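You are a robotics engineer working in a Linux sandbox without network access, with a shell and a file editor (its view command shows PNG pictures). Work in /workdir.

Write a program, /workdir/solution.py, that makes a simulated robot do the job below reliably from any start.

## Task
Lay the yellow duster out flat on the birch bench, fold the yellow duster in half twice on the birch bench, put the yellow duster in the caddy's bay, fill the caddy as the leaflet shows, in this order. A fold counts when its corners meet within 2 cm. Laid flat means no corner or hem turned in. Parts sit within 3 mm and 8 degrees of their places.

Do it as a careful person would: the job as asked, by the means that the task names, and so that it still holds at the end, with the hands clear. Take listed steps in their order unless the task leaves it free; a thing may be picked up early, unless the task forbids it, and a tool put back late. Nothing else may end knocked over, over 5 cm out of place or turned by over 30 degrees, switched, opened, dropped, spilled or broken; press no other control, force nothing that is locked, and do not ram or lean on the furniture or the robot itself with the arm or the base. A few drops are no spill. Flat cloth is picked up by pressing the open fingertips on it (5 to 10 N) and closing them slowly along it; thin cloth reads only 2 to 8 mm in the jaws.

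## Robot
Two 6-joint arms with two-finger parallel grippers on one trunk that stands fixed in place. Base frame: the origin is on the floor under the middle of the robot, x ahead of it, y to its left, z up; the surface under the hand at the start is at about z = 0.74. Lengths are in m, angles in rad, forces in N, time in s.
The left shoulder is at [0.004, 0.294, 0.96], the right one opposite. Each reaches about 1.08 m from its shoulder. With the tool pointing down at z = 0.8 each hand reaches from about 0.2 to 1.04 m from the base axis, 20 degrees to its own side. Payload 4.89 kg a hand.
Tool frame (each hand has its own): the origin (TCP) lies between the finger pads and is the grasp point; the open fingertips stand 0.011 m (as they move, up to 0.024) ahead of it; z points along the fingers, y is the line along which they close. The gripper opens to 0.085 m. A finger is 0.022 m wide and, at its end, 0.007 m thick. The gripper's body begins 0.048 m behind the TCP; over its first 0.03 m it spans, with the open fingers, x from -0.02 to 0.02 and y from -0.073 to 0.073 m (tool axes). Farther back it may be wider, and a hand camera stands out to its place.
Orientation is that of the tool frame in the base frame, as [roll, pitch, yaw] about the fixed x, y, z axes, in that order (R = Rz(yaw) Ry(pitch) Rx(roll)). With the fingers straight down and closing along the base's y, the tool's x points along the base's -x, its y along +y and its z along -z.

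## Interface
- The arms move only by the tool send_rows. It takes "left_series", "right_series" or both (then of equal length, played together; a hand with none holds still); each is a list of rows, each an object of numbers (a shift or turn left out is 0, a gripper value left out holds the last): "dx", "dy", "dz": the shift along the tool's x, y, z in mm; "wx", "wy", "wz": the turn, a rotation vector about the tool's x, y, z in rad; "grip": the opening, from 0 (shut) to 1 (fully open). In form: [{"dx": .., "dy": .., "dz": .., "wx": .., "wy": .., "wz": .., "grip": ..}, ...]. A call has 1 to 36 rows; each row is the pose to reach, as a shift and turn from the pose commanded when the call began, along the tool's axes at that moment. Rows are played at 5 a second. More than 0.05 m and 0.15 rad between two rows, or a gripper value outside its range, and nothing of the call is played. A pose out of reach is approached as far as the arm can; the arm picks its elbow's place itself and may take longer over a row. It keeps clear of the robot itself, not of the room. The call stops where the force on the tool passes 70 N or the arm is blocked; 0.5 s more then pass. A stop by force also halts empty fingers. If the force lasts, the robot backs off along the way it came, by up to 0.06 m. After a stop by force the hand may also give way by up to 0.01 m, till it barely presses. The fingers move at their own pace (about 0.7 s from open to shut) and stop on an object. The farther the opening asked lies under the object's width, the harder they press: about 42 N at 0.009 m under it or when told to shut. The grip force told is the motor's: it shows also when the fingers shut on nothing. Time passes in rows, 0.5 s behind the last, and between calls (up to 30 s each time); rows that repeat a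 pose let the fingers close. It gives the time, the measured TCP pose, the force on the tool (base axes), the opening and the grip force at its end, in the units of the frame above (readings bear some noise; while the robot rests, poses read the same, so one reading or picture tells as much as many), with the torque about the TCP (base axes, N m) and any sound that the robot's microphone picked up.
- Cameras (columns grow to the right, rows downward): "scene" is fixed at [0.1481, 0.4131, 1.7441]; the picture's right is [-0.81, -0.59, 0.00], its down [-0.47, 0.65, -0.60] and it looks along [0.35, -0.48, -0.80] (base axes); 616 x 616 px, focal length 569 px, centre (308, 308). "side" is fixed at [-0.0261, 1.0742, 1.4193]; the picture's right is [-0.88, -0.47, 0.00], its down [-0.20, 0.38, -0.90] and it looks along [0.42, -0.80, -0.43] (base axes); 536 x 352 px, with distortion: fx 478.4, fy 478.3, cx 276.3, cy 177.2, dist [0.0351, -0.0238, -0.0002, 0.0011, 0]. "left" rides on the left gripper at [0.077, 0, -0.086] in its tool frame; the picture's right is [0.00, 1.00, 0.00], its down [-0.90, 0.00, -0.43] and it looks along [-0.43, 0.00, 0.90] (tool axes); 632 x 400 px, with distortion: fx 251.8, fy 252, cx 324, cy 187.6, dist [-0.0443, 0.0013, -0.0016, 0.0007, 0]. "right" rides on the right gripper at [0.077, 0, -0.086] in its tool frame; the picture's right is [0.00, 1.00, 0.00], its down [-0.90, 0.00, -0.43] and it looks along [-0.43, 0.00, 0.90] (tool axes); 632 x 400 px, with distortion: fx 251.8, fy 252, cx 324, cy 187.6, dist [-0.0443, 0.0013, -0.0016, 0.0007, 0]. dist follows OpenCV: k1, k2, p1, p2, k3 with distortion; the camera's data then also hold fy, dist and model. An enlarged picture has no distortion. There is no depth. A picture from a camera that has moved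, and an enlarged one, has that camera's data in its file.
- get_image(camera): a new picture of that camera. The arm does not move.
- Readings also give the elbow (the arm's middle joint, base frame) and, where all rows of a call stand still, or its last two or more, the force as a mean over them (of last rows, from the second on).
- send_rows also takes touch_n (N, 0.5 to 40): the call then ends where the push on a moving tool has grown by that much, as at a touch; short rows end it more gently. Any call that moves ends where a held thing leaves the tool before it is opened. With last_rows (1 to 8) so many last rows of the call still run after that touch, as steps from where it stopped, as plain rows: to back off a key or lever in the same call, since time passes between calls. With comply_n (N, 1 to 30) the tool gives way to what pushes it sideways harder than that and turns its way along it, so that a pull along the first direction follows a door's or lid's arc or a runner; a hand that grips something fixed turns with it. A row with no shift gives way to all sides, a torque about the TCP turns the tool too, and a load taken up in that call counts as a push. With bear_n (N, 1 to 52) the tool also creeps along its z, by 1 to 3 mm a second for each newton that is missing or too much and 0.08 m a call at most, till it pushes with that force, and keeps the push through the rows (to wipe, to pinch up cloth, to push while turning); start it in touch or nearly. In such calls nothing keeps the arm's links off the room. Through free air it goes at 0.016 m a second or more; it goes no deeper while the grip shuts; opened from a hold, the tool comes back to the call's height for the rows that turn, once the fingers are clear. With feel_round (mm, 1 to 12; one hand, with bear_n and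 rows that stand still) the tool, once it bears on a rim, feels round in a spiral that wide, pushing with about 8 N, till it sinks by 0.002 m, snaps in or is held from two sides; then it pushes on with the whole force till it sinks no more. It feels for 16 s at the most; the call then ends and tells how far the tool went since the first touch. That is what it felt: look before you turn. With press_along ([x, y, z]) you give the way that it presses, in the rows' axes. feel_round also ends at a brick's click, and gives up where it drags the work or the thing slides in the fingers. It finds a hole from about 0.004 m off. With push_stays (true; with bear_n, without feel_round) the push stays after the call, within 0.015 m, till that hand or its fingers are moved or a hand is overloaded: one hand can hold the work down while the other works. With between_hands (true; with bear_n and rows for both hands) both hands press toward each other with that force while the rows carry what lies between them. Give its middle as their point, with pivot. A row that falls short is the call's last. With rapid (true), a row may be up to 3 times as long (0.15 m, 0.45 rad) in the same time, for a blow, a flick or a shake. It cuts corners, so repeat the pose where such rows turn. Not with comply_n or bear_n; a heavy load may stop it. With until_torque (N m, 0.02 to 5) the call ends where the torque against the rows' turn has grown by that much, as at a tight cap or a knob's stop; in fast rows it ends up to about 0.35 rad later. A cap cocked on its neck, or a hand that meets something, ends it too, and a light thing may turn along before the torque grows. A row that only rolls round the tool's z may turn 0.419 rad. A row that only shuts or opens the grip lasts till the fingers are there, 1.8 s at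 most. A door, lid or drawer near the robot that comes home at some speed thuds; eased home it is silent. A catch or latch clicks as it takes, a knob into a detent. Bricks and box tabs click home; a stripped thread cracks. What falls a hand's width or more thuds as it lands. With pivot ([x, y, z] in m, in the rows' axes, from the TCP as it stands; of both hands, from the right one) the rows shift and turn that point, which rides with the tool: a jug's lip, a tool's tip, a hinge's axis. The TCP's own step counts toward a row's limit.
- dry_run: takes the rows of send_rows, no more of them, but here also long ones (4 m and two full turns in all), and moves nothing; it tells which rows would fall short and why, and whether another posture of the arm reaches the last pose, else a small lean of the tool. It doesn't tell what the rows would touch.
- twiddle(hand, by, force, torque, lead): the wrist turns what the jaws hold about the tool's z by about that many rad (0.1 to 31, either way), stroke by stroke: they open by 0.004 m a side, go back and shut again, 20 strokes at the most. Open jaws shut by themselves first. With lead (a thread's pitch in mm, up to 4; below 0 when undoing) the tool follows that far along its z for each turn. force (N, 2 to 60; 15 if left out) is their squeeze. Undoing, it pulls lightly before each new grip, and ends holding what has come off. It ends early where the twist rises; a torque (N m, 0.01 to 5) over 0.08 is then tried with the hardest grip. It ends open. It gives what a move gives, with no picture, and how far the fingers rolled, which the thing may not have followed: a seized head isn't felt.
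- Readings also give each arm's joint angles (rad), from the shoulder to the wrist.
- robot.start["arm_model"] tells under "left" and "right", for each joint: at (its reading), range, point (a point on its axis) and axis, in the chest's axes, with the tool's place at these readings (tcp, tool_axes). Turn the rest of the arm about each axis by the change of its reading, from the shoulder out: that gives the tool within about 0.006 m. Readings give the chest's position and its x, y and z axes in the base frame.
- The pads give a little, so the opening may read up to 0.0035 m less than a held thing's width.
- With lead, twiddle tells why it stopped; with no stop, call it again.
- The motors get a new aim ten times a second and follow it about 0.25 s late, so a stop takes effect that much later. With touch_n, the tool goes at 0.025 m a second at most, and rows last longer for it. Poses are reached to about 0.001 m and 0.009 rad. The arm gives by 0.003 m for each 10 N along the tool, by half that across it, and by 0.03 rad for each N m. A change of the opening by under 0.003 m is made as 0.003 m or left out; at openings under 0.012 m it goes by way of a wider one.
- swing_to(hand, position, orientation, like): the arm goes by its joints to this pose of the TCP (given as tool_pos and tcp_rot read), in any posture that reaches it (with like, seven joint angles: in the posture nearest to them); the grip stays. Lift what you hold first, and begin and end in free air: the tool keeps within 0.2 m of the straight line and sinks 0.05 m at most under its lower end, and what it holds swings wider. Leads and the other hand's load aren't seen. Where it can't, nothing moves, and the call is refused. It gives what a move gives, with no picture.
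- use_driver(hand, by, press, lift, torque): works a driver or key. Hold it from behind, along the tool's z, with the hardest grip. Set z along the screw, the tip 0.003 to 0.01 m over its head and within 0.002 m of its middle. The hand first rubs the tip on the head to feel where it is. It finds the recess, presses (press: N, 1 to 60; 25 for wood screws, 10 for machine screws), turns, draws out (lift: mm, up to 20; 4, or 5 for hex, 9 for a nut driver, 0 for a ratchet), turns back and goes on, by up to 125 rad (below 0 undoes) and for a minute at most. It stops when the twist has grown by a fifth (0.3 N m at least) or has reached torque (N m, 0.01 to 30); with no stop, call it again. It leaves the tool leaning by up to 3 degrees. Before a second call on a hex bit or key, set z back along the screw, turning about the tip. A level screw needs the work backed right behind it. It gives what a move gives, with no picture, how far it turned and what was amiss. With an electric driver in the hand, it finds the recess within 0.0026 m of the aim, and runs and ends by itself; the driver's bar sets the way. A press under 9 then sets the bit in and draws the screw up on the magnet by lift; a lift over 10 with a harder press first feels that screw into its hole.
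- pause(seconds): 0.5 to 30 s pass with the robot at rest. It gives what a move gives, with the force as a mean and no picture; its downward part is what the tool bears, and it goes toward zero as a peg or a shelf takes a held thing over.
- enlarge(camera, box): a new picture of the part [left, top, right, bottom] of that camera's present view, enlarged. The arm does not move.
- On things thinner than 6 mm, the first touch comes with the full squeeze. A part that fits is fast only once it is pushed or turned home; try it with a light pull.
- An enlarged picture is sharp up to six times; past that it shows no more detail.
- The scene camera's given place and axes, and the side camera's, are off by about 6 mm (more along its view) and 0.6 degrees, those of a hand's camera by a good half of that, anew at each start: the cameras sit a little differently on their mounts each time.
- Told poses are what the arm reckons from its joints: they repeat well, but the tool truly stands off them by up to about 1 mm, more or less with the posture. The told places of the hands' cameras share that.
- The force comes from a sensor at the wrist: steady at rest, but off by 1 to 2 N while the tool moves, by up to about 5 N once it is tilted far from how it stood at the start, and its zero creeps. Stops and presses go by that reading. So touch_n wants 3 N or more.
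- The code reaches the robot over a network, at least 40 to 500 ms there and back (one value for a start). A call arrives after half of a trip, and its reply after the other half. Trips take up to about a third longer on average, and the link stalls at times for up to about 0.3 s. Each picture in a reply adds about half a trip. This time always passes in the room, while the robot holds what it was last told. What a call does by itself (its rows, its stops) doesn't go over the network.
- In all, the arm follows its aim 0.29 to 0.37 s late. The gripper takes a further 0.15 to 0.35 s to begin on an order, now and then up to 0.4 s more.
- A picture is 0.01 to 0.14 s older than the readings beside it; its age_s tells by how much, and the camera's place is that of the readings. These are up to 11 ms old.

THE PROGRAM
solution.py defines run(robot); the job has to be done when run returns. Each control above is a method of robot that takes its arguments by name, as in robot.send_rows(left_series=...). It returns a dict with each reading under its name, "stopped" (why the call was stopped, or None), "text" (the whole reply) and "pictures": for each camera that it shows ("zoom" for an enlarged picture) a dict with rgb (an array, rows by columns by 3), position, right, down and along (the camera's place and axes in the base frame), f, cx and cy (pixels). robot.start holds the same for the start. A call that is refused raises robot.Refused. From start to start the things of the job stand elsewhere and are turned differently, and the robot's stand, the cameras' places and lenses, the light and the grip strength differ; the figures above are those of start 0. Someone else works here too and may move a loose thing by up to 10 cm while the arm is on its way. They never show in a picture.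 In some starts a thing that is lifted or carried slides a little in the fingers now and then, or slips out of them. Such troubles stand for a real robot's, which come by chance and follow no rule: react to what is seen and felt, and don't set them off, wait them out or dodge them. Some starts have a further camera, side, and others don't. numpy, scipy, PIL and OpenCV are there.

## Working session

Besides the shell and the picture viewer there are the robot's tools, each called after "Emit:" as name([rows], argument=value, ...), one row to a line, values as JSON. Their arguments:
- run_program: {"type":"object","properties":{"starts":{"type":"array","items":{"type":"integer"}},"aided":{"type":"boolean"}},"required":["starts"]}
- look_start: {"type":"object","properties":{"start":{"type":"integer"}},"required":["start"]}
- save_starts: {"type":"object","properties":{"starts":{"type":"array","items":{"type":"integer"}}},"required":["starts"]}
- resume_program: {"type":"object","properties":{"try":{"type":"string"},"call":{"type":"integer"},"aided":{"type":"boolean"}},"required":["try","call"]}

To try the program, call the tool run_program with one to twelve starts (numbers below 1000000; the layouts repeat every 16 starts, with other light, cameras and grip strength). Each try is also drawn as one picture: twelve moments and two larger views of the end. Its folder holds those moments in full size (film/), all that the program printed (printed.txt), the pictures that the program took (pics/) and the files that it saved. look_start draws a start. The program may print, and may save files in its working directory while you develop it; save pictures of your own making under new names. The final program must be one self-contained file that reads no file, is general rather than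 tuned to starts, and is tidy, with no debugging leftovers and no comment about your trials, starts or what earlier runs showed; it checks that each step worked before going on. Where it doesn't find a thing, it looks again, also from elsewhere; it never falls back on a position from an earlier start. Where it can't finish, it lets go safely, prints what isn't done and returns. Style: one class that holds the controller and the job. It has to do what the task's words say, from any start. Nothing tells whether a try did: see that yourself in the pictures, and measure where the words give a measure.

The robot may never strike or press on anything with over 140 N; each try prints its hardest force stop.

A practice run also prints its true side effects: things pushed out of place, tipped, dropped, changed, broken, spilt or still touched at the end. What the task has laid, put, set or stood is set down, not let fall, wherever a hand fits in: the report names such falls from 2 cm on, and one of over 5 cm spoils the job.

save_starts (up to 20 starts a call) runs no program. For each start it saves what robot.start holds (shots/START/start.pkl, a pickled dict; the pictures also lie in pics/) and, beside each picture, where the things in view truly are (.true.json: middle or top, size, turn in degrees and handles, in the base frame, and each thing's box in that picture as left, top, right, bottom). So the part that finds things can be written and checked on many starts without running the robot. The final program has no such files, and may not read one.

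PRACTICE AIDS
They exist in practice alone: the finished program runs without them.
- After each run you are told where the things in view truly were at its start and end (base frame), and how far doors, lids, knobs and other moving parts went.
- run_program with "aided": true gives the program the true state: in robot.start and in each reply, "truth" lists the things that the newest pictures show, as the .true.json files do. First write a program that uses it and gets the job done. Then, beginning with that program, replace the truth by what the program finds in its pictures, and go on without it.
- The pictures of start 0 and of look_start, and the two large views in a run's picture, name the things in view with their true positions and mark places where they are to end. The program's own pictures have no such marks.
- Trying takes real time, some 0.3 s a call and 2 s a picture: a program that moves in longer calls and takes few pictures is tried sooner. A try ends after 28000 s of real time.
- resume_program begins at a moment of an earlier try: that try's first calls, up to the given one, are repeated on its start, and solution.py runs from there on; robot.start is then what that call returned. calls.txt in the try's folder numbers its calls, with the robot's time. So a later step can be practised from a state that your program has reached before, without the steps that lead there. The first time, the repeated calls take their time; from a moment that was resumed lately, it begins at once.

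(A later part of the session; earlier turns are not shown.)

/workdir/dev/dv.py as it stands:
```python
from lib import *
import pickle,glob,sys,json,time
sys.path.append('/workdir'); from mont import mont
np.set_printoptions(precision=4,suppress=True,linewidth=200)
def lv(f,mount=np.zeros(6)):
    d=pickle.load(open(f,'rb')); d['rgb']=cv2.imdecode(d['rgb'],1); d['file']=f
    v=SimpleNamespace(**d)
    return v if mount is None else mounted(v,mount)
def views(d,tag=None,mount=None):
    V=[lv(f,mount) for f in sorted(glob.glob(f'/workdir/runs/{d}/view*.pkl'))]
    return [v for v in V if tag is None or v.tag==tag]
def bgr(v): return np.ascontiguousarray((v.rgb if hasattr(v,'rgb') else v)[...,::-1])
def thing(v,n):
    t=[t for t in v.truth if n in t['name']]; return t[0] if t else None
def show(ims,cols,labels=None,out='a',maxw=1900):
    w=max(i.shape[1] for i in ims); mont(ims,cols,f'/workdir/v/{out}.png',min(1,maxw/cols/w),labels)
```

```bash
cd /workdir/dev; cat src/00_head.py src/35_duster.py; cat e11.py; cat queue.txt
```

```text
"""Lay out and fold a duster, put it in a caddy, and fill the caddy with bottles, jars and brushes.

A hand's pose is the vector [x, y, z, yaw, lean x, lean y]: the tool points down, is turned by
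yaw about the vertical (at 0 its camera is on the robot's side) and then leans so that the
fingers point along the horizontal vector 'lean', by that vector's length in rad.
"""
import functools
import itertools
from types import SimpleNamespace

import cv2
import numpy as np
from scipy import ndimage, optimize, spatial
from scipy.spatial.transform import Rotation

BENCH = 0.74                       # height of the bench top
BENCH_SIZE = (0.81, 1.31)
SHELF = (0.6, 0.55)                # its front edge, behind and above the front edge of the bench
HANDS = ("left", "right")
OPEN = 0.085
DOWN = np.diag([-1.0, 1.0, -1.0])
UP = np.array([0.0, 0.0, 1.0])


# ---------------------------------------------------------------- the duster

DUSTER = 0.28                      # its side
PINCH = 0.05                       # the opening from which the fingers pinch it up
STRIDE = 0.002                     # between the points of its outline


def duster_cover(view, grid, floor):
    """From 0 to 1: how surely the duster covers each cell of a map of the bench in a view."""
    rgb = sample(view.rgb, project(view, at_height(grid, floor + 0.001)))
    tone = tones(cv2.GaussianBlur(rgb.astype(np.float32), (0, 0), 0.8))
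    yellow = tone[..., 2] - tone[..., 1]
    wood = np.percentile(yellow[(rgb.max(-1) > 50) & (tone[..., 1] > 0.1)], 20)
    return np.clip((yellow - wood - 0.1) / 0.4, 0, 1) * (tone[..., 1] > 0) * (rgb.max(-1) > 12)


def trace_duster(views, grid, floor):
    """The duster's outline (anticlockwise), its thickness just inside each point of that, and its map of heights."""
    step = grid[1, 0, 0] - grid[0, 0, 0]
    cover = np.mean([duster_cover(view, grid, floor) for view in views], 0)
    mask = largest_patch(ndimage.binary_opening(cover > 0.5))
    heights, agreement = height_map(views, grid, floor + np.concatenate([np.arange(-2, 12), np.arange(12, 56, 1.5)]) / 1000)
    heights = np.where(agreement > 0.15, heights - floor, 0.02)
    contours = cv2.findContours(np.uint8(mask), cv2.RETR_EXTERNAL, cv2.CHAIN_APPROX_NONE)[0]
    cells = ndimage.gaussian_filter1d(max(contours, key=len)[:, 0, ::-1] * 1.0, 1.5, axis=0, mode="wrap")
    if np.sum(across(cells) * np.roll(cells, -1, 0)) < 0:
        cells = cells[::-1]
    run = np.concatenate([[0], np.cumsum(length(np.diff(cells, axis=0)))])
    cells = np.stack([np.interp(np.arange(0, run[-1], STRIDE / step), run, column) for column in cells.T], 1)
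    inward = way(corner_angles(cells, 0.012)[1])
    thickness = np.median([ndimage.map_coordinates(heights, (cells + inward * depth / step).T, order=0)
                           for depth in (0.005, 0.008, 0.011)], 0)
    return SimpleNamespace(outline=grid[0, 0] + cells * step, thickness=thickness, cells=grid[mask], heights=heights[mask],
                           H=heights, A=agreement, cover=cover)


def corner_angles(outline, span=0.022):
    """The inner angle at each point of an outline, and the heading that halves it."""
    count = round(span / STRIDE)
    ahead, behind = (heading(np.roll(outline, shift, 0) - outline) for shift in (-count, count))
    angles = (behind - ahead) % (2 * np.pi)
    return angles, ahead + angles / 2


def find_hems(duster):
    """Stretches of the outline to take the duster by, the most promising first.

    Each is a score and the numbers of its first and last point.
    """
    outline, count = duster.outline, len(duster.outline)
    thin = np.clip((0.007 - duster.thickness) / 0.004, 0, 1)
    angles = corner_angles(outline)[0]
    corners = np.flatnonzero((angles == ndimage.minimum_filter1d(angles, 15, mode="wrap")) & (angles < 2.1))
    sure = np.exp(-(np.maximum(angles - 1.6, 0) / 0.35) ** 2) * (0.5 + 0.5 * ndimage.uniform_filter1d(thin, 21, mode="wrap"))
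    ends = sorted({*corners, *(i for i in range(0, count, 6) if angles[i] > 2.3)})
    hems = []
    for first, last in itertools.permutations(ends, 2):
        between = np.arange(first, first + (last - first) % count + 1) % count
        run = len(between) * STRIDE
        if length(outline[last] - outline[first]) < 0.085 or run > 1.08 * DUSTER or not {first, last} & {*corners}:
            continue
        kink = np.abs(angles[between[10:-10]] - np.pi).max()
        chance = (0.35 + 0.65 * np.clip(thin[between].mean() / 0.45, 0, 1)) / (1 + (kink / 0.6) ** 4)
        worth = run + sum(0.1 * sure[i] if i in corners else 0.04 * (thin[i] - 1) for i in (first, last))
        hems.append((chance * worth, first, last))
    chosen = []
    for score, *ends in sorted(hems, reverse=True):
        if all(length(outline[ends] - outline[others]).max() > 0.025 for _, *others in chosen):
            chosen.append((score, *ends))
    return chosen


def four_corners(outline):
    """The corners (anticlockwise) of a four-sided outline."""
    slant = np.radians(cv2.minAreaRect(np.float32(outline))[2]) + np.pi / 4
    return outline[np.argmax(outline @ way(slant + np.arange(4) * np.pi / 2).T, 0)]
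def wipe(j,start,stop,hold,force=3.5,opening=0.0,lean=0.0):
    u=heading(stop-start); best=None
    for wiper,holder in (HANDS,HANDS[::-1]):
        W=[(2*abs(t)+abs(s),j.unwound(wiper,[tip_pose(at_height(p,BENCH+0.005),u+np.pi/2+t+f,s*way(u+np.pi/2+t)+lean*way(u),opening) for p in (start,stop)])) for t in (0,-.4,.4) for f in (0,np.pi) for s in (0,-.25,.25)]
        W=[(c,P) for c,P in W if abs(P[0,3]-P[1,3])<1 and min(j.clearance(wiper,P,opening).min(),j.clearance(wiper,raised(P,.06),opening).min())>.004]
        H=[(length(l),j.unwound(holder,tip_pose(at_height(hold,BENCH+0.005),y,l,0))) for y in np.arange(8)*np.pi/4 for l in (np.zeros(2),.3*way(u),.5*way(u))]
        H=[(c,P) for c,P in H if min(j.clearance(holder,P,0).min(),j.clearance(holder,raised(P,.06),0).min())>.006]
        if not W or not H: continue
        A,B=np.array([P[0] for c,P in W]),np.array([P for c,P in H])
        G=j.apart(A,B,0.02,True) if wiper=='left' else j.apart(B,A,0.02,True).T
        C=np.array([c for c,P in W])[:,None]+np.array([c for c,P in H])*.5+np.where(G>.012,-8*np.minimum(G,.05),np.inf)
        a,b=np.unravel_index(np.argmin(C),C.shape)
        if C[a,b]<(best[0] if best else np.inf): best=(C[a,b],wiper,holder,W[a][1],H[b][1])
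    if not best: j.log('no wipe'); return
    c,wiper,holder,W,H=best
    j.travel({wiper:raised(W[0],.04),holder:raised(H,.04)},opening); j.move({wiper:W[0],holder:H},.08)
    j.set_grip([holder],[opening]*5,bear_n=12,push_stays=True)
    n=int(length(stop-start)/.008); rows=[W[0]]*4+list(np.linspace(W[0],W[1],n))
    r=j.play({wiper:rows},bear_n=force); j.log('wiped',wiper,round(c,2),r,j.force(wiper),j.force(holder))
    j.aim[holder]=j.measured(holder); j.move({h:raised(j.aim[h],.04) for h in HANDS},.1)
def run(robot):
    j=shot_dev(robot,10); j.filming=True; v=pop_variant(); j.log('VARIANT',v); name,a,b,turn,w,back=v.split(); a,b,turn,w,back=map(float,(a,b,turn,w,back))
    global PINCH; PINCH=w
    def C(): return np.array(j.robot.thing('duster')['own_corners'])
    def see(tag): j.tag=tag; d=j.see_duster(); j.cl(tag); return d
    try:
        j.set_grip(['left'],[OPEN]); j.face('left',at_height(j.duster,BENCH),.46); j.look('left'); c=C()[:,:2]
        holds=[]
        for k,o,s,sg in ((3,0,2,1),(0,3,1,-1)):
            hem,side=unit(c[o]-c[k]),unit(c[s]-c[k]); holds.append([(c[k]+a*side+b*hem,heading(hem)+sg*turn,0)])
        mid=c.mean(0); L=0.275-a-w/2*abs(np.cos(turn)); end=at_height(mid+(L-0.1375+.005)*way(np.pi),BENCH+.006)
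        plan=j.plan_carry(holds,[(end,np.pi,1.5*np.pi,0)],L+.012,L+.03,slack=.015); hands=HANDS
        j.pinch(plan.pinches); j.log('lift',j.move(plan.lift,.14)); j.stretch(plan); j.film('hang')
        S=np.array(j.laying(plan,plan.gap)[1:])
        if back:
            e=S[-1].copy(); u=np.r_[way(np.pi),0,0,0,0]; up=np.array([0,0,1,0,0,0])
            S=np.array([S[0],e+(back+.006)*up-.006*u,e+(back+.004)*up+.0*u,e+.002*up-back*u,e+.002*up+0.005*u])
        j.move(j.hands_at(plan,S[:2]),.12); j.move(j.hands_at(plan,S[2:]),.05); j.film('laid')
        shifts={}
        for hand,side in zip(HANDS,(1,-1)):
            outward=np.array([way(plan.drag),side*way(plan.line)]); shifts[hand]=(PINCH/2*np.abs(outward@axes_of(j.aim[hand])[:2,1])+0.004)@outward
        j.stroke(shifts,(0,w+.008),5); j.move({h:raised(j.aim[h],.07) for h in HANDS},.1)
        see('it1'); c=C()[:,:2]; m=c.mean(0)
        for k in (3,0):
            u=unit(c[k]-m); wipe(j,m+.115*u,m+.215*u,m-.05*u)
        see('it2')
    except Exception as e:
        import traceback; j.log('ERR',traceback.format_exc())
bdeep 0.055 0.016 0 0.05 0.025
cdeep 0.012 0.052 1.571 0.05 0
a 0.016 0.016 -0.785 0.04 0
bis 0.022 0.022 0.785 0.045 0
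```

```bash
cd /workdir/dev; cat src/50_ctl.py src/55_room.py; cat devlib.py
```

```text
class CaddyJob:
    """Controls the two arms and does the job with them."""

    def __init__(self, robot):
        self.robot = robot
        self.reading = dict(robot.start)
        chest = np.array(self.reading["chest axes"]).T
        self.shoulder = {hand: self.reading["chest position"] + chest @ robot.start["arm_model"][hand]["point"][0]
                         for hand in HANDS}
        self.aim = {hand: self.measured(hand) for hand in HANDS}
        self.aim_known = dict.fromkeys(HANDS, True)
        self.opening = dict.fromkeys(HANDS, OPEN)
        self.mount = {hand: np.zeros(6) for hand in HANDS}
        self.wood = dict.fromkeys(HANDS)
        self.corner = None          # the bench's near right corner
        self.caddy = None           # x, y and yaw
        self.board = None           # x, y and yaw
        self.duster = None          # x and y of its middle
        self.spine = 0.0            # the heading from its middle to its last fold
        self.blocks = {}            # hulls round the things that stay where they are
        self.parts = [SimpleNamespace(paint=paint, kind=kind, socket=socket, foot=None, axis=UP, seated=False, tried=[])
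                      for paint, kind, socket in PARTS]
        self.load = None            # the part in the right hand, with its foot and axis in the tool frame

    # ------------------------------------------------------------ moving

    def measured(self, hand):
        axes = Rotation.from_euler("xyz", self.reading[hand + "_tcp_rot"]).as_matrix()
        return self.unwound(hand, pose_from(self.reading[hand + "_tool_pos"], axes))

    def force(self, hand):
        return np.array(self.reading[hand + "_contact_force"])

    def width(self, hand):
        return self.reading[hand + "_grip_width"]

    def pan(self, hand, wrist):
        """The heading of the arm when its wrist is over this place."""
        out = wrist[..., :2] - self.shoulder[hand][:2]
        return heading(out) + np.sign(self.shoulder[hand][1]) * np.arcsin(np.minimum(0.134 / length(out), 1))

    def unwound(self, hand, poses):
        """The same poses, with yaw counted from the middle of the wrist's range."""
        poses = np.array(poses, float)
        pan = self.pan(hand, poses[..., :3] - 0.242 * axes_of(poses)[..., 2])
        poses[..., 3] = pan + wrap(poses[..., 3] - pan)
        return poses

    def play(self, rows, grips=None, **options):
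        """Send each hand through its poses, one a row; tells why the robot stopped early, if it did."""
        count = len(next(iter(rows.values())))
        for first in range(0, count, 36):
            series = {}
            for hand, poses in rows.items():
                poses = np.asarray(poses)[first:first + 36]
                axes = axes_of(self.aim[hand])
                steps = np.hstack([(poses[:, :3] - self.aim[hand][:3]) @ axes * 1000,
                                   Rotation.from_matrix(axes.T @ axes_of(poses)).as_rotvec()])
                series[hand + "_series"] = [dict(zip(("dx", "dy", "dz", "wx", "wy", "wz"), step))
                                            for step in steps.tolist()]
                if grips is not None:
                    for row, opening in zip(series[hand + "_series"], grips[first:first + 36]):
                        row["grip"] = float(np.clip(opening / OPEN, 0, 1))
                        self.opening[hand] = opening
                self.aim[hand] = poses[-1].copy()
            reply = self.robot.send_rows(**series, **options)
            self.reading.update(reply)
            for hand in rows:
                cut_short = reply["stopped"] or "bear_n" in options or hand + " hand out of reach" in reply["text"]
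                if cut_short or not self.aim_known[hand]:
                    self.aim[hand] = self.measured(hand)
                    self.aim_known[hand] = not cut_short and length(self.force(hand)) < 3
            if reply["stopped"]:
                return reply["stopped"]
        return None

    def rows_through(self, goals, speed, starts=None):
        """Rows that lead each hand through its waypoints, all in step, easing in and out."""
        ways = {hand: np.vstack([(starts or self.aim)[hand], poses]) for hand, poses in goals.items()}
        for points in ways.values():
            points[:, 3] = np.unwrap(points[:, 3])
        legs = [np.diff(points, axis=0) for points in ways.values()]
        spans = np.max([np.maximum(length(leg[:, :3]) / speed, (np.abs(leg[:, 3]) + length(leg[:, 4:])) / 0.72)
                        for leg in legs], 0) + 1e-6
        knots = np.concatenate([[0], np.cumsum(spans)])
        count = int(np.ceil(knots[-1] * 5))
        pace = np.array([0.5] + [1.0] * (count - 1) + [0.5]) if count > 2 else np.ones(count)
        times = np.cumsum(pace) / pace.sum() * knots[-1]
        return {hand: np.stack([np.interp(times, knots, column) for column in points.T], 1)
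                for hand, points in ways.items()}

    def move(self, goals, speed=0.24, grip=None, **options):
        rows = self.rows_through(goals, speed)
        count = len(next(iter(rows.values())))
        return self.play(rows, None if grip is None else [grip] * count, **options)

    def set_grip(self, hands, openings, **options):
        """Work the fingers through these openings while the hands stand still."""
        return self.play({hand: [self.aim[hand]] * len(openings) for hand in hands}, openings, **options)

    # ------------------------------------------------------------ looking

    def look(self, hand, at=None):
        """A picture from a hand's camera; given points, an enlarged one that just shows them."""
        if at is None:
            picture = self.robot.get_image(camera=hand)["pictures"][hand]
        else:
            whole = self.camera_of(hand)
            pixels = project(whole, at)
            size = np.array(whole.rgb.shape[1::-1])
            low, high = pixels.min(0), pixels.max(0)
            half = size / 2 * np.clip(np.max((high - low) / size), 1 / 6, 1)
            middle = np.clip((low + high) / 2, half, size - half)
            box = np.round([*(middle - half), *(middle + half)]).astype(int).tolist()
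            picture = self.robot.enlarge(camera=hand, box=box)["pictures"]["zoom"]
        view = mounted(view_from(picture), self.mount[hand])
        view.wood, view.clear = self.wood[hand], clear_of_fingers(view, self.measured(hand), self.width(hand))
        return view

    def camera_of(self, hand, pose=None):
        """The hand's camera as it would stand at a pose."""
        view, start = view_from(self.robot.start["pictures"][hand]), self.robot.start
        first = Rotation.from_euler("xyz", start[hand + "_tcp_rot"]).as_matrix()
        pose = self.aim[hand] if pose is None else pose
        change = axes_of(pose) @ first.T
        view.told_eye = pose[:3] + change @ (view.told_eye - start[hand + "_tool_pos"])
        view.told_axes = view.told_axes @ change.T
        return mounted(view, self.mount[hand])

    @staticmethod
    def viewpoint(target, distance, yaw, slant=(0.0, 0.0)):
        """The pose that has the target in the clear part of the picture, seen along a slant from above."""
        axes = axes_of(pose_of(target, yaw, slant))
        axes = axes @ Rotation.from_rotvec([0, 0.2, 0]).as_matrix()
        sight = axes_of(pose_of(target, yaw, slant))[:, 2]
        return pose_from(target - distance * sight - axes @ [0.077, 0, -0.086], axes)

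    # ------------------------------------------------------------ keeping clear

    def balls(self, hand, poses, opening):
        """Centres and radii of balls that cover a hand, its load and its arm at each pose, and the reserve of reach."""
        poses, own = np.atleast_2d(poses), hand_balls(opening)
        if self.load and hand == "right":
            kind = self.load.part.kind
            heights = np.arange(0.6 * kind.radius, kind.height, 0.008)[:, None]
            own = np.vstack([own, np.hstack([self.load.foot + heights * self.load.axis, 0 * heights + kind.radius])])
        centres, radii, within = arm_balls(self.shoulder[hand], poses)
        placed = poses[:, None, :3] + own[:, :3] @ axes_of(poses).transpose(0, 2, 1)
        return np.concatenate([placed, centres], 1), np.concatenate([own[:, 3], radii]), within

    def room_gap(self, points, but=None):
        """How far points are from the walls, the shelf and the things on the bench, but for one part."""
        x, y, z = np.moveaxis(points - at_height(self.corner, BENCH), -1, 0)
        gaps = [y, BENCH_SIZE[0] - x, np.maximum(SHELF[0] - x, SHELF[1] - z)]
        gaps += [hull_gap(points, hull.equations) for hull in self.blocks.values()]
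        if self.caddy is not None:
            gaps.append(np.maximum(box_gap(points, at_height(self.caddy, BENCH), self.caddy[2], [*CADDY_HALF, CADDY_TOP - BENCH]),
                                   -box_gap(points, on_caddy(self.caddy, BAY_MIDDLE, BENCH), self.caddy[2], [*BAY_HALF, 1])))
        if self.board is not None:
            gaps.append(box_gap(points, at_height(self.board, BENCH), self.board[2], [*BOARD_HALF, BOARD_TOP - BENCH]))
            gaps.append(box_gap(points, on_caddy(self.board, HOLDER[0], BOARD_TOP), self.board[2], HOLDER[1]))
        gaps += [cylinder_gap(points, part.foot, part.axis, part.kind.height, max(part.kind.radius, 0.009))
                 for part in self.parts if part.foot is not None and part is not but]
        return np.min(gaps, 0)

    def gaps(self, hand, poses, opening, but=None):
        """For each pose and each ball of the hand and arm, its gap to the room; below zero where out of reach."""
        centres, radii, within = self.balls(hand, poses, opening)
        gaps = self.room_gap(centres, but)
        gaps = np.where(radii > 0.01, np.minimum(gaps, centres[..., 2] - BENCH), gaps) - radii
        return np.where(within[:, None] > 0, gaps, within[:, None] - 0.1)

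    def clearance(self, hand, poses, opening, but=None):
        return self.gaps(hand, poses, opening, but).min(1)

    def apart(self, left, right, opening, crosswise=False):
        """The gap between the two arms at pairs of poses, or at every left pose with every right one."""
        (a, a_radii, _), (b, b_radii, _) = self.balls("left", left, opening), self.balls("right", right, opening)
        in_a, in_b = ((radii > 0.007) | (np.arange(len(radii)) % 7 == 0) for radii in (a_radii, b_radii))
        a, b, both = a[:, in_a], b[:, in_b], a_radii[in_a, None] + b_radii[in_b]

        def gaps(one, other):
            squares = np.sum(one ** 2, -1)[..., None] + np.sum(other ** 2, -1)[..., None, :]
            return (np.sqrt(np.abs(squares - 2 * one @ np.swapaxes(other, -1, -2))) - both).min((-1, -2))

        return np.array([gaps(one, b) for one in a]) if crosswise else gaps(a, b)

    def leeway(self, rows, opening, but=None):
        """For each row, the least gap to the room and between the arms; a hand without rows stands still."""
        left, right = (rows.get(hand, self.aim[hand]) for hand in HANDS)
        return np.min([self.apart(left, right, opening),
                       *(self.clearance(hand, poses, opening, but) for hand, poses in rows.items())], 0)

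    def legs_to(self, goals, opening, margin=0.014):
        """The stops (up, across, down) of the lowest clear way from where the hands are to their goals."""
        ends = {hand: self.unwound(hand, [self.aim[hand], goal]) for hand, goal in goals.items()}
        lowest = min(poses[:, 2].min() for poses in ends.values())
        at_ends = self.leeway(ends, opening) - 0.002
        detours = itertools.product([0, *np.arange(lowest + 0.02, 1.0, 0.02), 1.03, 1.12], (0, -0.08, 0.08, -0.16, 0.2))
        ways = []
        for height, aside in sorted(detours, key=lambda detour: max(detour[0], lowest) + 2 * abs(detour[1])):
            stops = {}
            for hand, (first, last) in ends.items():
                middle = raised((first + last) / 2, aside, np.array([-0.5, np.sign(self.shoulder[hand][1]), 0]))
                stops[hand] = np.array([first, middle, last, last])
                stops[hand][:3, 2] = np.maximum(stops[hand][:3, 2], height)
            rows = self.rows_through(stops, 0.06)
            run = np.cumsum(np.max([length(np.diff(poses[:, :4], axis=0, prepend=poses[:1, :4]) * (1, 1, 1, 0.05))
                                    for poses in rows.values()], 0))
            needed = np.minimum(margin, np.minimum(at_ends[0] + 0.08 * run, at_ends[1] + 0.08 * (run[-1] - run)))
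            gaps = self.leeway(rows, opening)
            ways.append((np.min(gaps - needed), gaps.min(), stops))
            if ways[-1][0] >= 0:
                break
        spare, gap, stops = max(ways, key=lambda tried: tried[0])
        if spare < 0 and gap < min(0.002, *at_ends):
            raise RuntimeError("there is no clear way for the arm")
        return [{hand: poses[leg] for hand, poses in stops.items()} for leg in ([0], [1, 2], [3])]

    def travel(self, goals, grip=None):
        """Bring hands to their goals through free air, by a detour where the straight way isn't clear."""
        rows, starts = {hand: [] for hand in goals}, self.aim
        for leg in self.legs_to(goals, max(map(self.width, goals)) if grip is None else grip):
            for hand, poses in self.rows_through(leg, 0.24, starts).items():
                rows[hand] += [*poses, poses[-1]]
            starts = {hand: poses[-1] for hand, poses in leg.items()}
        stopped = self.play(rows, None if grip is None else [grip] * len(rows[hand]))
        if stopped or any(length(self.measured(hand)[:3] - goal[:3]) > 0.01 for hand, goal in goals.items()):
            raise RuntimeError(f"the arm didn't get to its goal: {stopped or 'out of reach'}")

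    def parked(self, hand):
        return pose_of((0.38, 0.36 * np.sign(self.shoulder[hand][1]), 1.04))

    def face(self, hand, target, distance, slant=(0.0, 0.0), yaw=0.0):
        """Bring a hand's camera before a target, as nearly from this side as there is room; the other hand gives way."""
        other = HANDS[hand == "left"]
        if length(self.aim[other][:3] - self.parked(other)[:3]) > 0.02:
            self.travel({other: self.parked(other)})
        shifts = plan_grid((-0.6, -0.6), (0.61, 0.61), 0.1).reshape(-1, 2)
        for shift in shifts[np.argsort(length(shifts))]:
            goal = {hand: self.viewpoint(target, distance, yaw, slant + shift)}
            if self.leeway(goal, OPEN).min() > 0.025:
                return self.travel(goal, None if self.load else OPEN)
        raise RuntimeError("the camera can't be brought into place")

    def look_round(self, hand, target, half, distance, slants):
        """Enlarged views of a box round the target, along each of these slants."""
        views = []
        for slant in slants:
            self.face(hand, target, distance, np.array(slant))
            views.append(self.look(hand, box_round(target, half)))
        return views

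    # ------------------------------------------------------------ the survey

    def survey(self):
        """Look over the bench from high up, and find the things on it and the errors of the hands' cameras."""
        views = {hand: [] for hand in HANDS}
        for x, sides, slant in ((0.46, (0.5, -0.36), 0.0), (0.76, (0.42, -0.2), 0.4)):
            self.move({hand: self.viewpoint(at_height((x, y), BENCH), 0.55, 0, (slant, 0)) for hand, y in zip(HANDS, sides)})
            for hand in HANDS:
                views[hand].append(self.look(hand))
        self.move({"left": self.viewpoint(at_height((0.5, 0.06), BENCH), 0.52, 0), "right": self.parked("right")})
        views["left"].append(self.look("left"))
        for hand in HANDS:
            self.wood[hand] = wood_tone(views[hand])
            for view in views[hand]:
                view.wood = self.wood[hand]
        views = views["left"] + views["right"]
        self.corner = find_corner(views)
        self.duster = self.corner + (0.22, 0.9)
        hulls = {"leaflet": find_leaflet(views, self.corner), "shirt": find_shirt(views, self.corner)}
        self.blocks = {name: hull for name, hull in hulls.items() if hull}
        self.find_caddy("left")
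        for hand in HANDS:
            self.calibrate(hand)

    def find_caddy(self, hand):
        """Search the bench for the caddy, beginning where it was last seen."""
        places = [self.corner + (0.22, y) for y in (0.68, 0.45, 0.9)]
        for near in places if self.caddy is None else [self.caddy[:2], *places]:
            for slant in ((0, 0), (0.2, -0.3)):
                view, = self.look_round(hand, at_height(near, CADDY_TOP), (0.22, 0.24, 0), 0.48, [slant])
                caddy, count = search_caddy(view, near - 0.26, near + 0.26)
                if count > 3.5:
                    return self.put_caddy(caddy)
        raise RuntimeError("the caddy isn't to be seen")

    def put_caddy(self, caddy):
        """Note the caddy's pose, and with it those of the parts in it."""
        self.caddy = caddy
        for part in self.parts:
            if part.seated:
                part.foot, part.axis = on_caddy(caddy, part.socket, SOCKET_FLOOR), UP

    def sight_caddy(self, view, tolerance=0.0006):
        """The view with the numbers and pixel places of the caddy's dots in it, or None if it shows too few."""
        caddy = self.caddy
        for _ in range(2):
            numbers, pixels = sight_dots(view, caddy)
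            if len(numbers) >= 3:
                caddy, _, miss = fit_caddy([(view, numbers, pixels)], caddy)
                if miss < tolerance:
                    self.put_caddy(caddy)
                    return view, numbers, pixels
            middle = on_caddy(self.caddy, DOT_PLACES.mean(0))[:2]
            caddy = search_caddy(view, middle - 0.17, middle + 0.17)[0]
        return None

    def calibrate(self, hand):
        """Find how the hand's camera sits on its mount, from views of the caddy's dots with the hand turned."""
        side = np.sign(self.shoulder[hand][1])
        for _ in range(3):
            sightings = []
            for yaw, slant in ((0, (0, 0)), (1.5, (0.2, -0.2 * side)), (-1.5, (0.2, -0.2 * side))):
                middle = on_caddy(self.caddy, DOT_PLACES.mean(0))
                self.face(hand, middle, 0.27, np.array(slant), yaw - 0.4 * side)
                sightings.append(self.sight_caddy(self.look(hand, box_round(middle, (0.11, 0.11, 0))), 0.003))
            if all(sightings):
                caddy, mount, miss = fit_caddy(sightings, self.caddy, self.mount[hand])
                self.log('cal', hand, caddy, mount, miss, [len(s[1]) for s in sightings])
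                if miss < 0.0005:
                    self.mount[hand] = mount
                    return self.put_caddy(caddy)
            self.find_caddy(hand)
        raise RuntimeError("the caddy can't be measured")


import pickle, time
np.set_printoptions(precision=4,suppress=True,linewidth=200)
class Spy:
    "wraps the robot: logs calls, keeps the truth"
    def __init__(s,robot):
        s._r=robot; s.start=robot.start; s.Refused=robot.Refused; s.truth=robot.start.get('truth'); s.n=0; s.f=open('log.txt','a',buffering=1); s.t=0
    def __getattr__(s,k):
        f=getattr(s._r,k)
        def g(**kw):
            r=f(**kw); s.n+=1; s.t=r.get('time_s',s.t)
            if r.get('truth'): s.truth=r['truth']
            odd=[l[:170] for l in r['text'].split('\n') if not l.startswith(('left_','right_','chest','time_s','left joints','right joints','taken','stops so far')) and ' times; it has' not in l]
            if odd and 'changed by as much' not in odd[0]: s.log('   !',k,odd)
            return r
        return g
    def log(s,*a): print(f'[{s.n} {s.t:.0f}]',*a,file=s.f)
    def thing(s,n):
        t=[t for t in (s.truth or []) if n in t['name']]
        return t[0] if t else None
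class Dev(CaddyJob):
    def __init__(s,robot,origin=None,call=0):
        spy=Spy(robot); now=dict(robot.start)
        if origin:
            spy.start=pickle.load(open('/workdir/runs/%s/start.pkl'%origin,'rb'))
        else: pickle.dump(dict(robot.start),open('start.pkl','wb'))
        super().__init__(spy); s.k=0; s.log=s.robot.log; s.tag=''
        if origin:
            s.reading.update(now); s.aim={h:s.measured(h) for h in HANDS}; s.opening={h:s.width(h) for h in HANDS}
            import glob
            V=[pickle.load(open(f,'rb')) for f in sorted(glob.glob('/workdir/runs/%s/view*.pkl'%origin))]
            s.restore([v for v in V if v['call']<=call][-1]['state'])
    def restore(s,S):
        s.corner,s.caddy,s.board,s.wood,s.mount=S['corner'],S['caddy'],S['board'],S['wood'],S['mounts']
        s.blocks={k:spatial.ConvexHull(p) for k,p in S['blocks'].items()}
        s.duster,s.spine=S.get('duster'),S.get('spine')
        for p,q in zip(s.parts,S['parts']): p.foot,p.axis,p.seated=q
    def look(s,hand,at=None):
        v=super().look(hand,at); s.k+=1; v.hand,v.pose,v.opening=hand,s.measured(hand),s.width(hand)
        d={k:x for k,x in vars(v).items() if isinstance(x,(np.ndarray,tuple,str,float)) and (k=='rgb' or np.size(x)<100)}; d['state']=dict(duster=s.duster,spine=s.spine,corner=s.corner,caddy=s.caddy,board=s.board,blocks={k:h.points for k,h in s.blocks.items()},wood=s.wood,mounts=s.mount,parts=[(p.foot,p.axis,p.seated) for p in s.parts])
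        d['rgb']=cv2.imencode('.png',v.rgb)[1]; d['truth']=s.robot.truth; d['call']=s.robot.n; d['tag']=s.tag; d['mount']=s.mount[hand]
        pickle.dump(d,open('view%03d.pkl'%s.k,'wb')); return v
    def cl(s,tag=''):
        t=s.robot.thing('duster')
        if t: s.log(tag,'duster',t['own_corners'],t['lies_open'],t['top_z'])
    def st(s,h,tag=''): s.log(tag,h,s.measured(h),'err',(s.measured(h)-s.aim[h])[:3]*1000,'F',s.force(h),'w',s.width(h))
    def note(s,**k):
        pickle.dump(k,open('note%03d.pkl'%s.k,'wb'))
    def film(s,tag):
        if getattr(s,'filming',False):
            for c in ('side','scene'):
                if c in s.robot.start['pictures']:
                    cv2.imwrite('film%03d_%s.jpg'%(s.robot.n,tag),s.robot.get_image(camera=c)['pictures'][c]['rgb'][...,::-1]); break
    def true_room(s):
        T=s.robot.thing; b=np.array(T('bench')['top'][:2]); s.corner=b-np.array(BENCH_SIZE)/2
        c=T('finishing caddy'); bay=np.array(T('bay')['top']); s.caddy=np.array([*c['centre'][:2],heading(bay-c['centre'])-np.pi/2])
        P=s.corner+np.array([[0.48,1.16],[0.47,1.2],[0.43,1.25],[0.35,1.28],[0.32,1.26],[0.29,1.23],[0.28,1.17],[0.35,1.09],[0.41,1.08],[0.45,1.08]])
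        s.blocks={'shirt':spatial.ConvexHull(np.vstack([at_height(P,BENCH-0.05),at_height(P,BENCH+0.04),at_height((P+P.mean(0))/2,BENCH+0.08)]))}
        l=T('leaflet')
        if l:
            y=np.radians(l['yaw'])+np.pi/2; c=np.array(l['centre'][:2])
            s.blocks['leaflet']=spatial.ConvexHull([at_height(c+turned((x,w),y),z) for w in(-.21,.21) for x,z in((-.097,BENCH-.05),(-.097,BENCH+.005),(.097,BENCH-.05),(.097,1.005),(.07,1.005))])
    def true_part(s,p):
        n={'white':'clear'}.get(p.paint,p.paint); T=[t for t in (s.robot.truth or []) if n in t['name'] and t['name'].split()[-1] in('bottle','jar','brush')]
        if not T: return None
        return T[0] if p.foot is None else min(T,key=lambda t:length(np.array(t['centre'])-p.foot))
    def ptext(s,p):
        if p.foot is None: return p.paint[:4]+' NONE'
        t=s.true_part(p); e=(p.foot+p.axis*p.kind.height/2-t['centre'])*1000 if t else np.zeros(3)
        return '%s %.2f e%.1f,%.1f,%.1f t%.0f/%s'%(p.paint[:4],getattr(p,'fit',0),*e,np.degrees(np.arccos(p.axis[2])),t and t['tilt'])
    def parts_log(s,n): s.log('parts',n,s.board,' | '.join(s.ptext(p) for p in s.parts if not p.seated))
    def part_log(s,p,f): s.log('inspect',f,s.ptext(p),p.foot)
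    def true_stage(s):
        t=s.robot.thing('duster')
        if not t: return None
        c=np.array(t['own_corners']); d=length(c[:,None]-c[None])
        half=min(max(d[0,1],d[2,3]),max(d[0,3],d[1,2])); inb=s.in_bay(np.array(t['centre'][:2]))
        return SimpleNamespace(open=t['lies_open'],half=half,quarter=d.max(),top=t['top_z'],bay=inb,cz=c[:,2].max())
    def shape_log(s,d,tag):
        c=four_corners(d.outline); r=cv2.minAreaRect(np.float32(d.outline)); T=s.true_stage()
        s.log('SHAPE',tag,'area %.3f'%(len(d.cells)*1e-6/DUSTER**2),'rect',np.sort(r[1]).round(3),'sides',length(c-np.roll(c,1,0)).round(3),'diag',length(c-np.roll(c,2,0))[:2].round(3),'h98 %.3f'%np.percentile(d.heights,98),
              'TRUE',T and 'open %.2f half %.3f quarter %.3f top %.3f cz %.3f bay %d'%(T.open,T.half,T.quarter,T.top,T.cz,T.bay))
        return T
def shot_dev(robot,k):
    import json,glob
    j=Dev.__new__(Dev); spy=Spy(robot); now=dict(robot.start); spy.start=pickle.load(open(f'/workdir/shots/{k}/start.pkl','rb'))
    CaddyJob.__init__(j,spy); j.k=0; j.log=spy.log; j.tag=''; j.reading.update(now); j.aim={h:j.measured(h) for h in HANDS}; j.opening={h:j.width(h) for h in HANDS}
    T={}
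    for f in glob.glob(f'/workdir/shots/{k}/pics/*.true.json'):
        J=json.load(open(f)); J=J if isinstance(J,list) else [v for v in J.values() if isinstance(v,list)][0]
        for t in J: T[t['name']]=t
    spy.truth=list(T.values()); j.true_room(); j.duster=j.corner+(.2,.93); return j
def pop_variant():
    import os,fcntl
    with open('/workdir/dev/queue.txt','r+') as f:
        fcntl.flock(f,fcntl.LOCK_EX); L=f.read().split('\n'); f.seek(0); f.truncate(); f.write('\n'.join(L[1:])); return L[0]
```

```bash
cd /workdir; cat runs/017_start10/log.txt | cut -c1-250; ls runs/017_start10 runs/017_start10/*/ | head -80; grep -n "" runs/010_start10/calls.txt | sed -n '1,140p' | cut -c1-140
```

```text
[0 0] VARIANT c 0.012 0.031 1.571 0.05 0
[7 93] pinched [0.0064, 0.0093]
[8 99] lift None
[9 102] stretch 0.16008502729520213 0.22008502729520218 0.18861334101488322 [-0.5 -2.7  0.5] [-0.5  3.5 -0.1]
[28 136] it1 duster [[0.364, 0.235, 0.741], [0.615, 0.186, 0.741], [0.607, 0.461, 0.743], [0.343, 0.442, 0.742]] 0.93 0.758
[32 151] wiped left -0.15 None [ 0.4 -0.7  0.5] [-1.4  0.  12.5]
[37 166] wiped right -0.25 None [2.1 1.4 3.7] [-2.5 -1.  13.1]
[50 189] it2 duster [[0.336, 0.22, 0.741], [0.561, 0.183, 0.741], [0.588, 0.456, 0.742], [0.326, 0.427, 0.743]] 0.82 0.762
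runs/017_start10:
calls.txt
film
film.png
film010_hang.jpg
film013_laid.jpg
log.txt
pics
printed.txt
solution.py
view001.pkl
view002.pkl
view003.pkl
view004.pkl
view005.pkl
view006.pkl
view007.pkl
view008.pkl
view009.pkl
view010.pkl
view011.pkl
view012.pkl
view013.pkl

runs/017_start10/film/:
00_0s.png
01_15s.png
02_25s.png
03_52s.png
04_66s.png
05_82s.png
06_99s.png
07_114s.png
08_128s.png
09_153s.png
10_172s.png
11_189s.png

runs/017_start10/pics/:
049_left.json
049_left.png
059_side.json
059_side.png
063_side.json
063_side.png
070_left.json
070_left.png
071_zoom.json
071_zoom.png
074_zoom.json
074_zoom.png
076_zoom.json
076_zoom.png
078_zoom.json
078_zoom.png
081_zoom.json
081_zoom.png
098_left.json
098_left.png
099_zoom.json
099_zoom.png
101_zoom.json
101_zoom.png
104_zoom.json
104_zoom.png
106_zoom.json
106_zoom.png
108_zoom.json
108_zoom.png
1:1 2.0 s send_rows
2:2 2.2 s get_image
3:3 4.5 s send_rows
4:4 4.7 s enlarge
5:5 8.7 s send_rows
6:6 9.0 s enlarge
7:7 14.9 s send_rows
8:8 15.1 s enlarge
9:9 19.9 s send_rows
10:10 20.1 s get_image
11:11 21.4 s send_rows
12:12 21.6 s enlarge
13:13 23.3 s send_rows
14:14 23.5 s enlarge
15:15 25.2 s send_rows
16:16 25.4 s enlarge
17:17 27.2 s send_rows
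18:18 27.4 s enlarge
19:19 31.7 s send_rows
20:20 33.5 s send_rows
21:21 44.8 s send_rows
22:22 49.6 s send_rows
23:23 52.0 s send_rows
24:24 53.1 s send_rows
25:25 53.3 s get_image
26:26 57.4 s send_rows
27:27 57.5 s get_image
28:28 59.6 s send_rows
29:29 61.2 s send_rows
30:30 65.8 s send_rows
31:31 66.0 s get_image
32:32 67.5 s send_rows
33:33 67.7 s enlarge
34:34 69.4 s send_rows
35:35 69.6 s enlarge
36:36 71.3 s send_rows
37:37 71.5 s enlarge
38:38 73.2 s send_rows
39:39 73.6 s enlarge
40:40 79.7 s send_rows
41:41 81.5 s send_rows
42:42 87.1 s send_rows
43:43 92.6 s send_rows
44:44 93.8 s send_rows
45:45 94.8 s send_rows
46:46 95.0 s get_image
47:47 99.1 s send_rows
48:48 99.2 s get_image
49:49 102.6 s send_rows
50:50 104.4 s send_rows
51:51 110.6 s send_rows
52:52 110.8 s get_image
53:53 112.6 s send_rows
54:54 112.7 s enlarge
55:55 114.6 s send_rows
56:56 114.8 s enlarge
57:57 116.5 s send_rows
58:58 116.7 s enlarge
59:59 118.4 s send_rows
60:60 118.6 s enlarge
61:61 124.5 s send_rows
62:62 126.3 s send_rows
63:63 135.1 s send_rows
64:64 138.0 s send_rows
65:65 139.7 s send_rows
66:66 144.1 s send_rows
67:67 144.3 s get_image
68:68 146.0 s send_rows
69:69 146.2 s enlarge
70:70 148.8 s send_rows
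71:71 149.0 s enlarge
72:72 151.5 s send_rows
73:73 151.7 s enlarge
74:74 154.2 s send_rows
75:75 154.4 s enlarge
76:76 161.1 s send_rows
77:77 162.9 s send_rows
78:78 171.7 s send_rows
79:79 175.4 s send_rows
80:80 177.9 s send_rows
81:81 178.9 s send_rows
82:82 179.2 s get_image
83:83 184.1 s send_rows
84:84 184.3 s get_image
85:85 186.6 s send_rows
86:86 189.0 s send_rows
87:87 193.4 s send_rows
88:88 193.6 s get_image
89:89 195.1 s send_rows
90:90 195.3 s enlarge
91:91 197.8 s send_rows
92:92 198.1 s enlarge
93:93 199.8 s send_rows
94:94 200.0 s enlarge
95:95 202.6 s send_rows
96:96 202.8 s enlarge
97:97 203.1 s get_image
98:98 205.8 s send_rows
99:99 207.1 s send_rows
100:100 208.2 s send_rows
101:101 210.1 s send_rows
102:102 211.6 s send_rows
103:103 213.2 s send_rows
104:104 215.2 s send_rows
105:105 215.4 s enlarge
106:106 218.5 s send_rows
107:107 220.1 s send_rows
108:108 220.3 s enlarge
109:109 222.0 s send_rows
110:110 223.4 s send_rows
111:111 224.6 s send_rows
112:112 226.3 s send_rows
113:113 227.6 s send_rows
114:114 230.1 s send_rows
115:115 232.5 s send_rows
116:116 232.8 s enlarge
117:117 236.7 s send_rows
118:118 238.3 s send_rows
119:119 238.5 s enlarge
120:120 240.8 s send_rows
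121:121 241.9 s send_rows
122:122 244.1 s send_rows
123:123 245.6 s send_rows
124:124 247.9 s send_rows
125:125 250.5 s send_rows
126:126 253.0 s send_rows
127:127 253.2 s enlarge
128:128 257.3 s send_rows
129:129 258.9 s send_rows
130:130 259.1 s enlarge
131:131 261.4 s send_rows
132:132 262.6 s send_rows
133:133 263.8 s send_rows
134:134 265.4 s send_rows
135:135 268.6 s send_rows
136:136 269.6 s send_rows
137:137 272.9 s send_rows
138:138 273.0 s enlarge
139:139 278.4 s send_rows
140:140 280.0 s send_rows
```

```bash
cd /workdir; cat runs/010_start10/log.txt | cut -c1-220 | head -40; cat dev/vc.py; cat dev/vz.py; python3 dev/vc.py 3 017_start10 2>&1 | tail -3
```

```text
[1 0]  duster [[0.353, 0.17, 0.748], [0.617, 0.171, 0.744], [0.614, 0.435, 0.743], [0.357, 0.443, 0.742]] 0.91 0.761
[8 215] V 3 0.026 0.04 0 0.0005 -> w 0.0 F [np.float64(1.9), (1.8, 0.0288), (0.8, 0.0182), (7.0, 0.0096), (44.7, 0.0)]
[12 220]  duster [[0.347, 0.174, 0.748], [0.617, 0.172, 0.744], [0.614, 0.439, 0.742], [0.352, 0.446, 0.742]] 0.94 0.757
[17 228]    ! send_rows ['stopped in row 1 (left hand): the force on the tool passed its limit at 70 N (the readings are from after the stop); the commanded pose is now the measured one']
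[19 232] V 3 0.026 0.04 0 0.003 -> w 0.0 F [np.float64(9.0), (-0.1, 0.0285), (-0.2, 0.0154), (25.9, 0.0083), (-0.7, 0.0)]
[23 238]  duster [[0.34, 0.179, 0.747], [0.613, 0.176, 0.744], [0.612, 0.449, 0.741], [0.348, 0.451, 0.742]] 0.98 0.752
[27 246]    ! send_rows ['stopped in row 2 (left hand): the force on the tool passed its limit at 70 N (the readings are from after the stop); the commanded pose is now the measured one']
[30 253] V 3 0.032 0.04 0.785 0.001 -> w 0.0 F [np.float64(3.3), (1.6, 0.0272), (17.0, 0.0182), (-1.3, 0.0083), (17.3, 0.0)]
[34 259]  duster [[0.339, 0.18, 0.747], [0.611, 0.177, 0.744], [0.612, 0.45, 0.741], [0.342, 0.455, 0.741]] 0.98 0.751
[40 270]    ! send_rows ['stopped in row 2 (left hand): the force on the tool passed its limit at 70 N (the readings are from after the stop); the commanded pose is now the measured one']
[41 273] V 3 0.034 0.055 0 0.001 -> w 0.0083 F [np.float64(8.0), (2.1, 0.0397), (27.1, 0.0291), (1.6, 0.0112), (2.1, 0.0083)]
[45 280]  duster [[0.332, 0.181, 0.748], [0.604, 0.193, 0.744], [0.587, 0.467, 0.741], [0.335, 0.441, 0.761]] 0.95 0.762
[55 291]  duster [[0.332, 0.181, 0.748], [0.604, 0.193, 0.744], [0.587, 0.467, 0.741], [0.335, 0.441, 0.761]] 0.95 0.762
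[55 291] corners [[0.5826890421850394, 0.4654518821053303], [0.3341566205365313, 0.44473745908875095], [0.33305584427780954, 0.1840413800550943], [0.6021747893342827, 0.19672117027548652]]
[55 291] fold {'left': array([ 0.459 ,  0.4391,  0.7651, -1.5361,  0.    , -0.    ]), 'right': array([ 0.4671,  0.2064,  0.7651,  1.6055, -0.    ,  0.    ])} {'left': 0, 'right': 0} -1.1102230246251565e-16
[58 304] pinched [0.0019, 0.0019]
[60 308]    ! send_rows ["stopped in row 4 (right hand): the force on the tool changed by as much as was asked; the commanded pose now lies on the row's line, as far along as the tool got"]
[60 308] stretch 0.2288729573015476 0.2373313798011152 [-0.3 -2.9  0.5] [-0.5  1.9 -0.2]
[66 316] ok True
[76 328]  duster [[0.394, 0.162, 0.75], [0.393, 0.177, 0.741], [0.397, 0.449, 0.741], [0.367, 0.435, 0.745]] 0.52 0.757
[76 328] fold {'left': array([0.3922, 0.3018, 0.7672, 0.108 , 0.2485, 0.0269]), 'right': array([ 0.4964,  0.3131,  0.7651,  3.2495, -0.    , -0.    ])} {'left': 0, 'right': 0.25} -1.1102230246251565e-16
[79 352] pinched [0.0026, 0.0029]
[81 358]    ! send_rows ["stopped in row 4 (left hand): the force on the tool changed by as much as was asked; the commanded pose now lies on the row's line, as far along as the tool got"]
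[81 358] stretch 0.0955926116609119 0.10061904799000215 [-0.2 -1.8  0.9] [-0.1  1.6 -0.4]
[87 366] ok True
[97 380]  duster [[0.365, 0.372, 0.747], [0.376, 0.368, 0.741], [0.382, 0.354, 0.741], [0.419, 0.39, 0.742]] 0.27 0.77
from dv import *
import os
def states(d):
    V=views(d); out=[]
    for v in V: v.__dict__.update(vars(mounted(v,v.mount)))
    for tag in sorted({v.tag for v in V if v.tag[:2] in('it','fo')},key=lambda t:[v.tag for v in V].index(t)):
        W=[v for v in V if v.tag==tag]; f=W[-1].file.replace('view','note')
        out.append((tag,W,pickle.load(open(f,'rb')) if os.path.exists(f) else None))
    return out
def draw(W,note,half=0.19,hems=False):
    t=thing(W[0],'duster'); c=np.array(t['centre'][:2]); g=plan_grid(c-half,c+half,0.001)
    v=W[0]; im=bgr(sample(v.rgb,project(v,at_height(g,0.742))))[::-1,::-1].copy()
    P=lambda p:tuple(np.round((c+half-np.array(p[:2]))*1000-1).astype(int)[::-1])
    try:
        D=trace_duster(W[-4:],g,0.74); o,s=D.outline,D.thickness; im=bgr(sample(W[1].rgb,project(W[1],at_height(g,0.742))))[::-1,::-1].copy() if 0 else im
        for p,e in zip(o,s): cv2.circle(im,P(p),1,(0,255,0) if e<0.0025 else (255,255,0) if e<0.0045 else (255,0,0) if e<0.0085 else (0,0,255),-1)
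        if hems: note=dict(hem=find_hems(D)[0][1],pinches={})
    except Exception as e: print(e)
    for k,p in enumerate(t['own_corners']):
        cv2.circle(im,P(p),5,(255,255,255) if p[2]<0.744 else (255,0,255),1); cv2.putText(im,str(k),tuple(np.array(P(p))+6),0,0.45,(255,255,255),1)
    if note:
        if 'hem' in note: cv2.line(im,P(note['hem'][0][0]),P(note['hem'][1][0]),(0,0,0),1)
        for h,p in note['pinches'].items():
            q=p[:3]+0.022*axes_of(p)[:,2]; y=axes_of(p)[:,1]*0.02; cv2.line(im,P(q-y),P(q+y),(0,0,0),3); cv2.putText(im,h[0],P(q),0,0.5,(0,255,255),1)
    return im,t['lies_open']
if __name__=='__main__':
    ims=[];lab=[]
    for d in sys.argv[2:]:
        last=None
        for tag,W,note in states(d):
            t=thing(W[0],'duster')
            if not t: continue
            last=t['own_corners']
            im,o=draw(W,note); ims.append(im); lab.append(f'{d} {tag} {o}')
    show(ims,int(sys.argv[1]),lab)
from vc import *
# vz.py run tag[:corners] ... : zoom on corners in two slanted views
ims=[];lab=[]
for a in sys.argv[1:]:
    d,tag,ks=a.split(':'); W=[w for t,w,n in states(d) if t==tag][0]; t=thing(W[-1],'duster')
    for k in map(int,ks):
        p=np.array(t['own_corners'][k]); c=np.array(t['centre']); q=p+unit(c-p)*0.015
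        for v in (W[-4],W[-2]):
            u=project(v,q); im=cv2.getRectSubPix(bgr(v),(110,110),tuple(map(float,u))); im=cv2.resize(im,None,fx=2.15,fy=2.15,interpolation=cv2.INTER_CUBIC)
            ims.append(im); lab.append(f'{d[-2:]} {tag} {k} z{(p[2]-.74)*1000:.0f}')
show(ims,8,lab)
```

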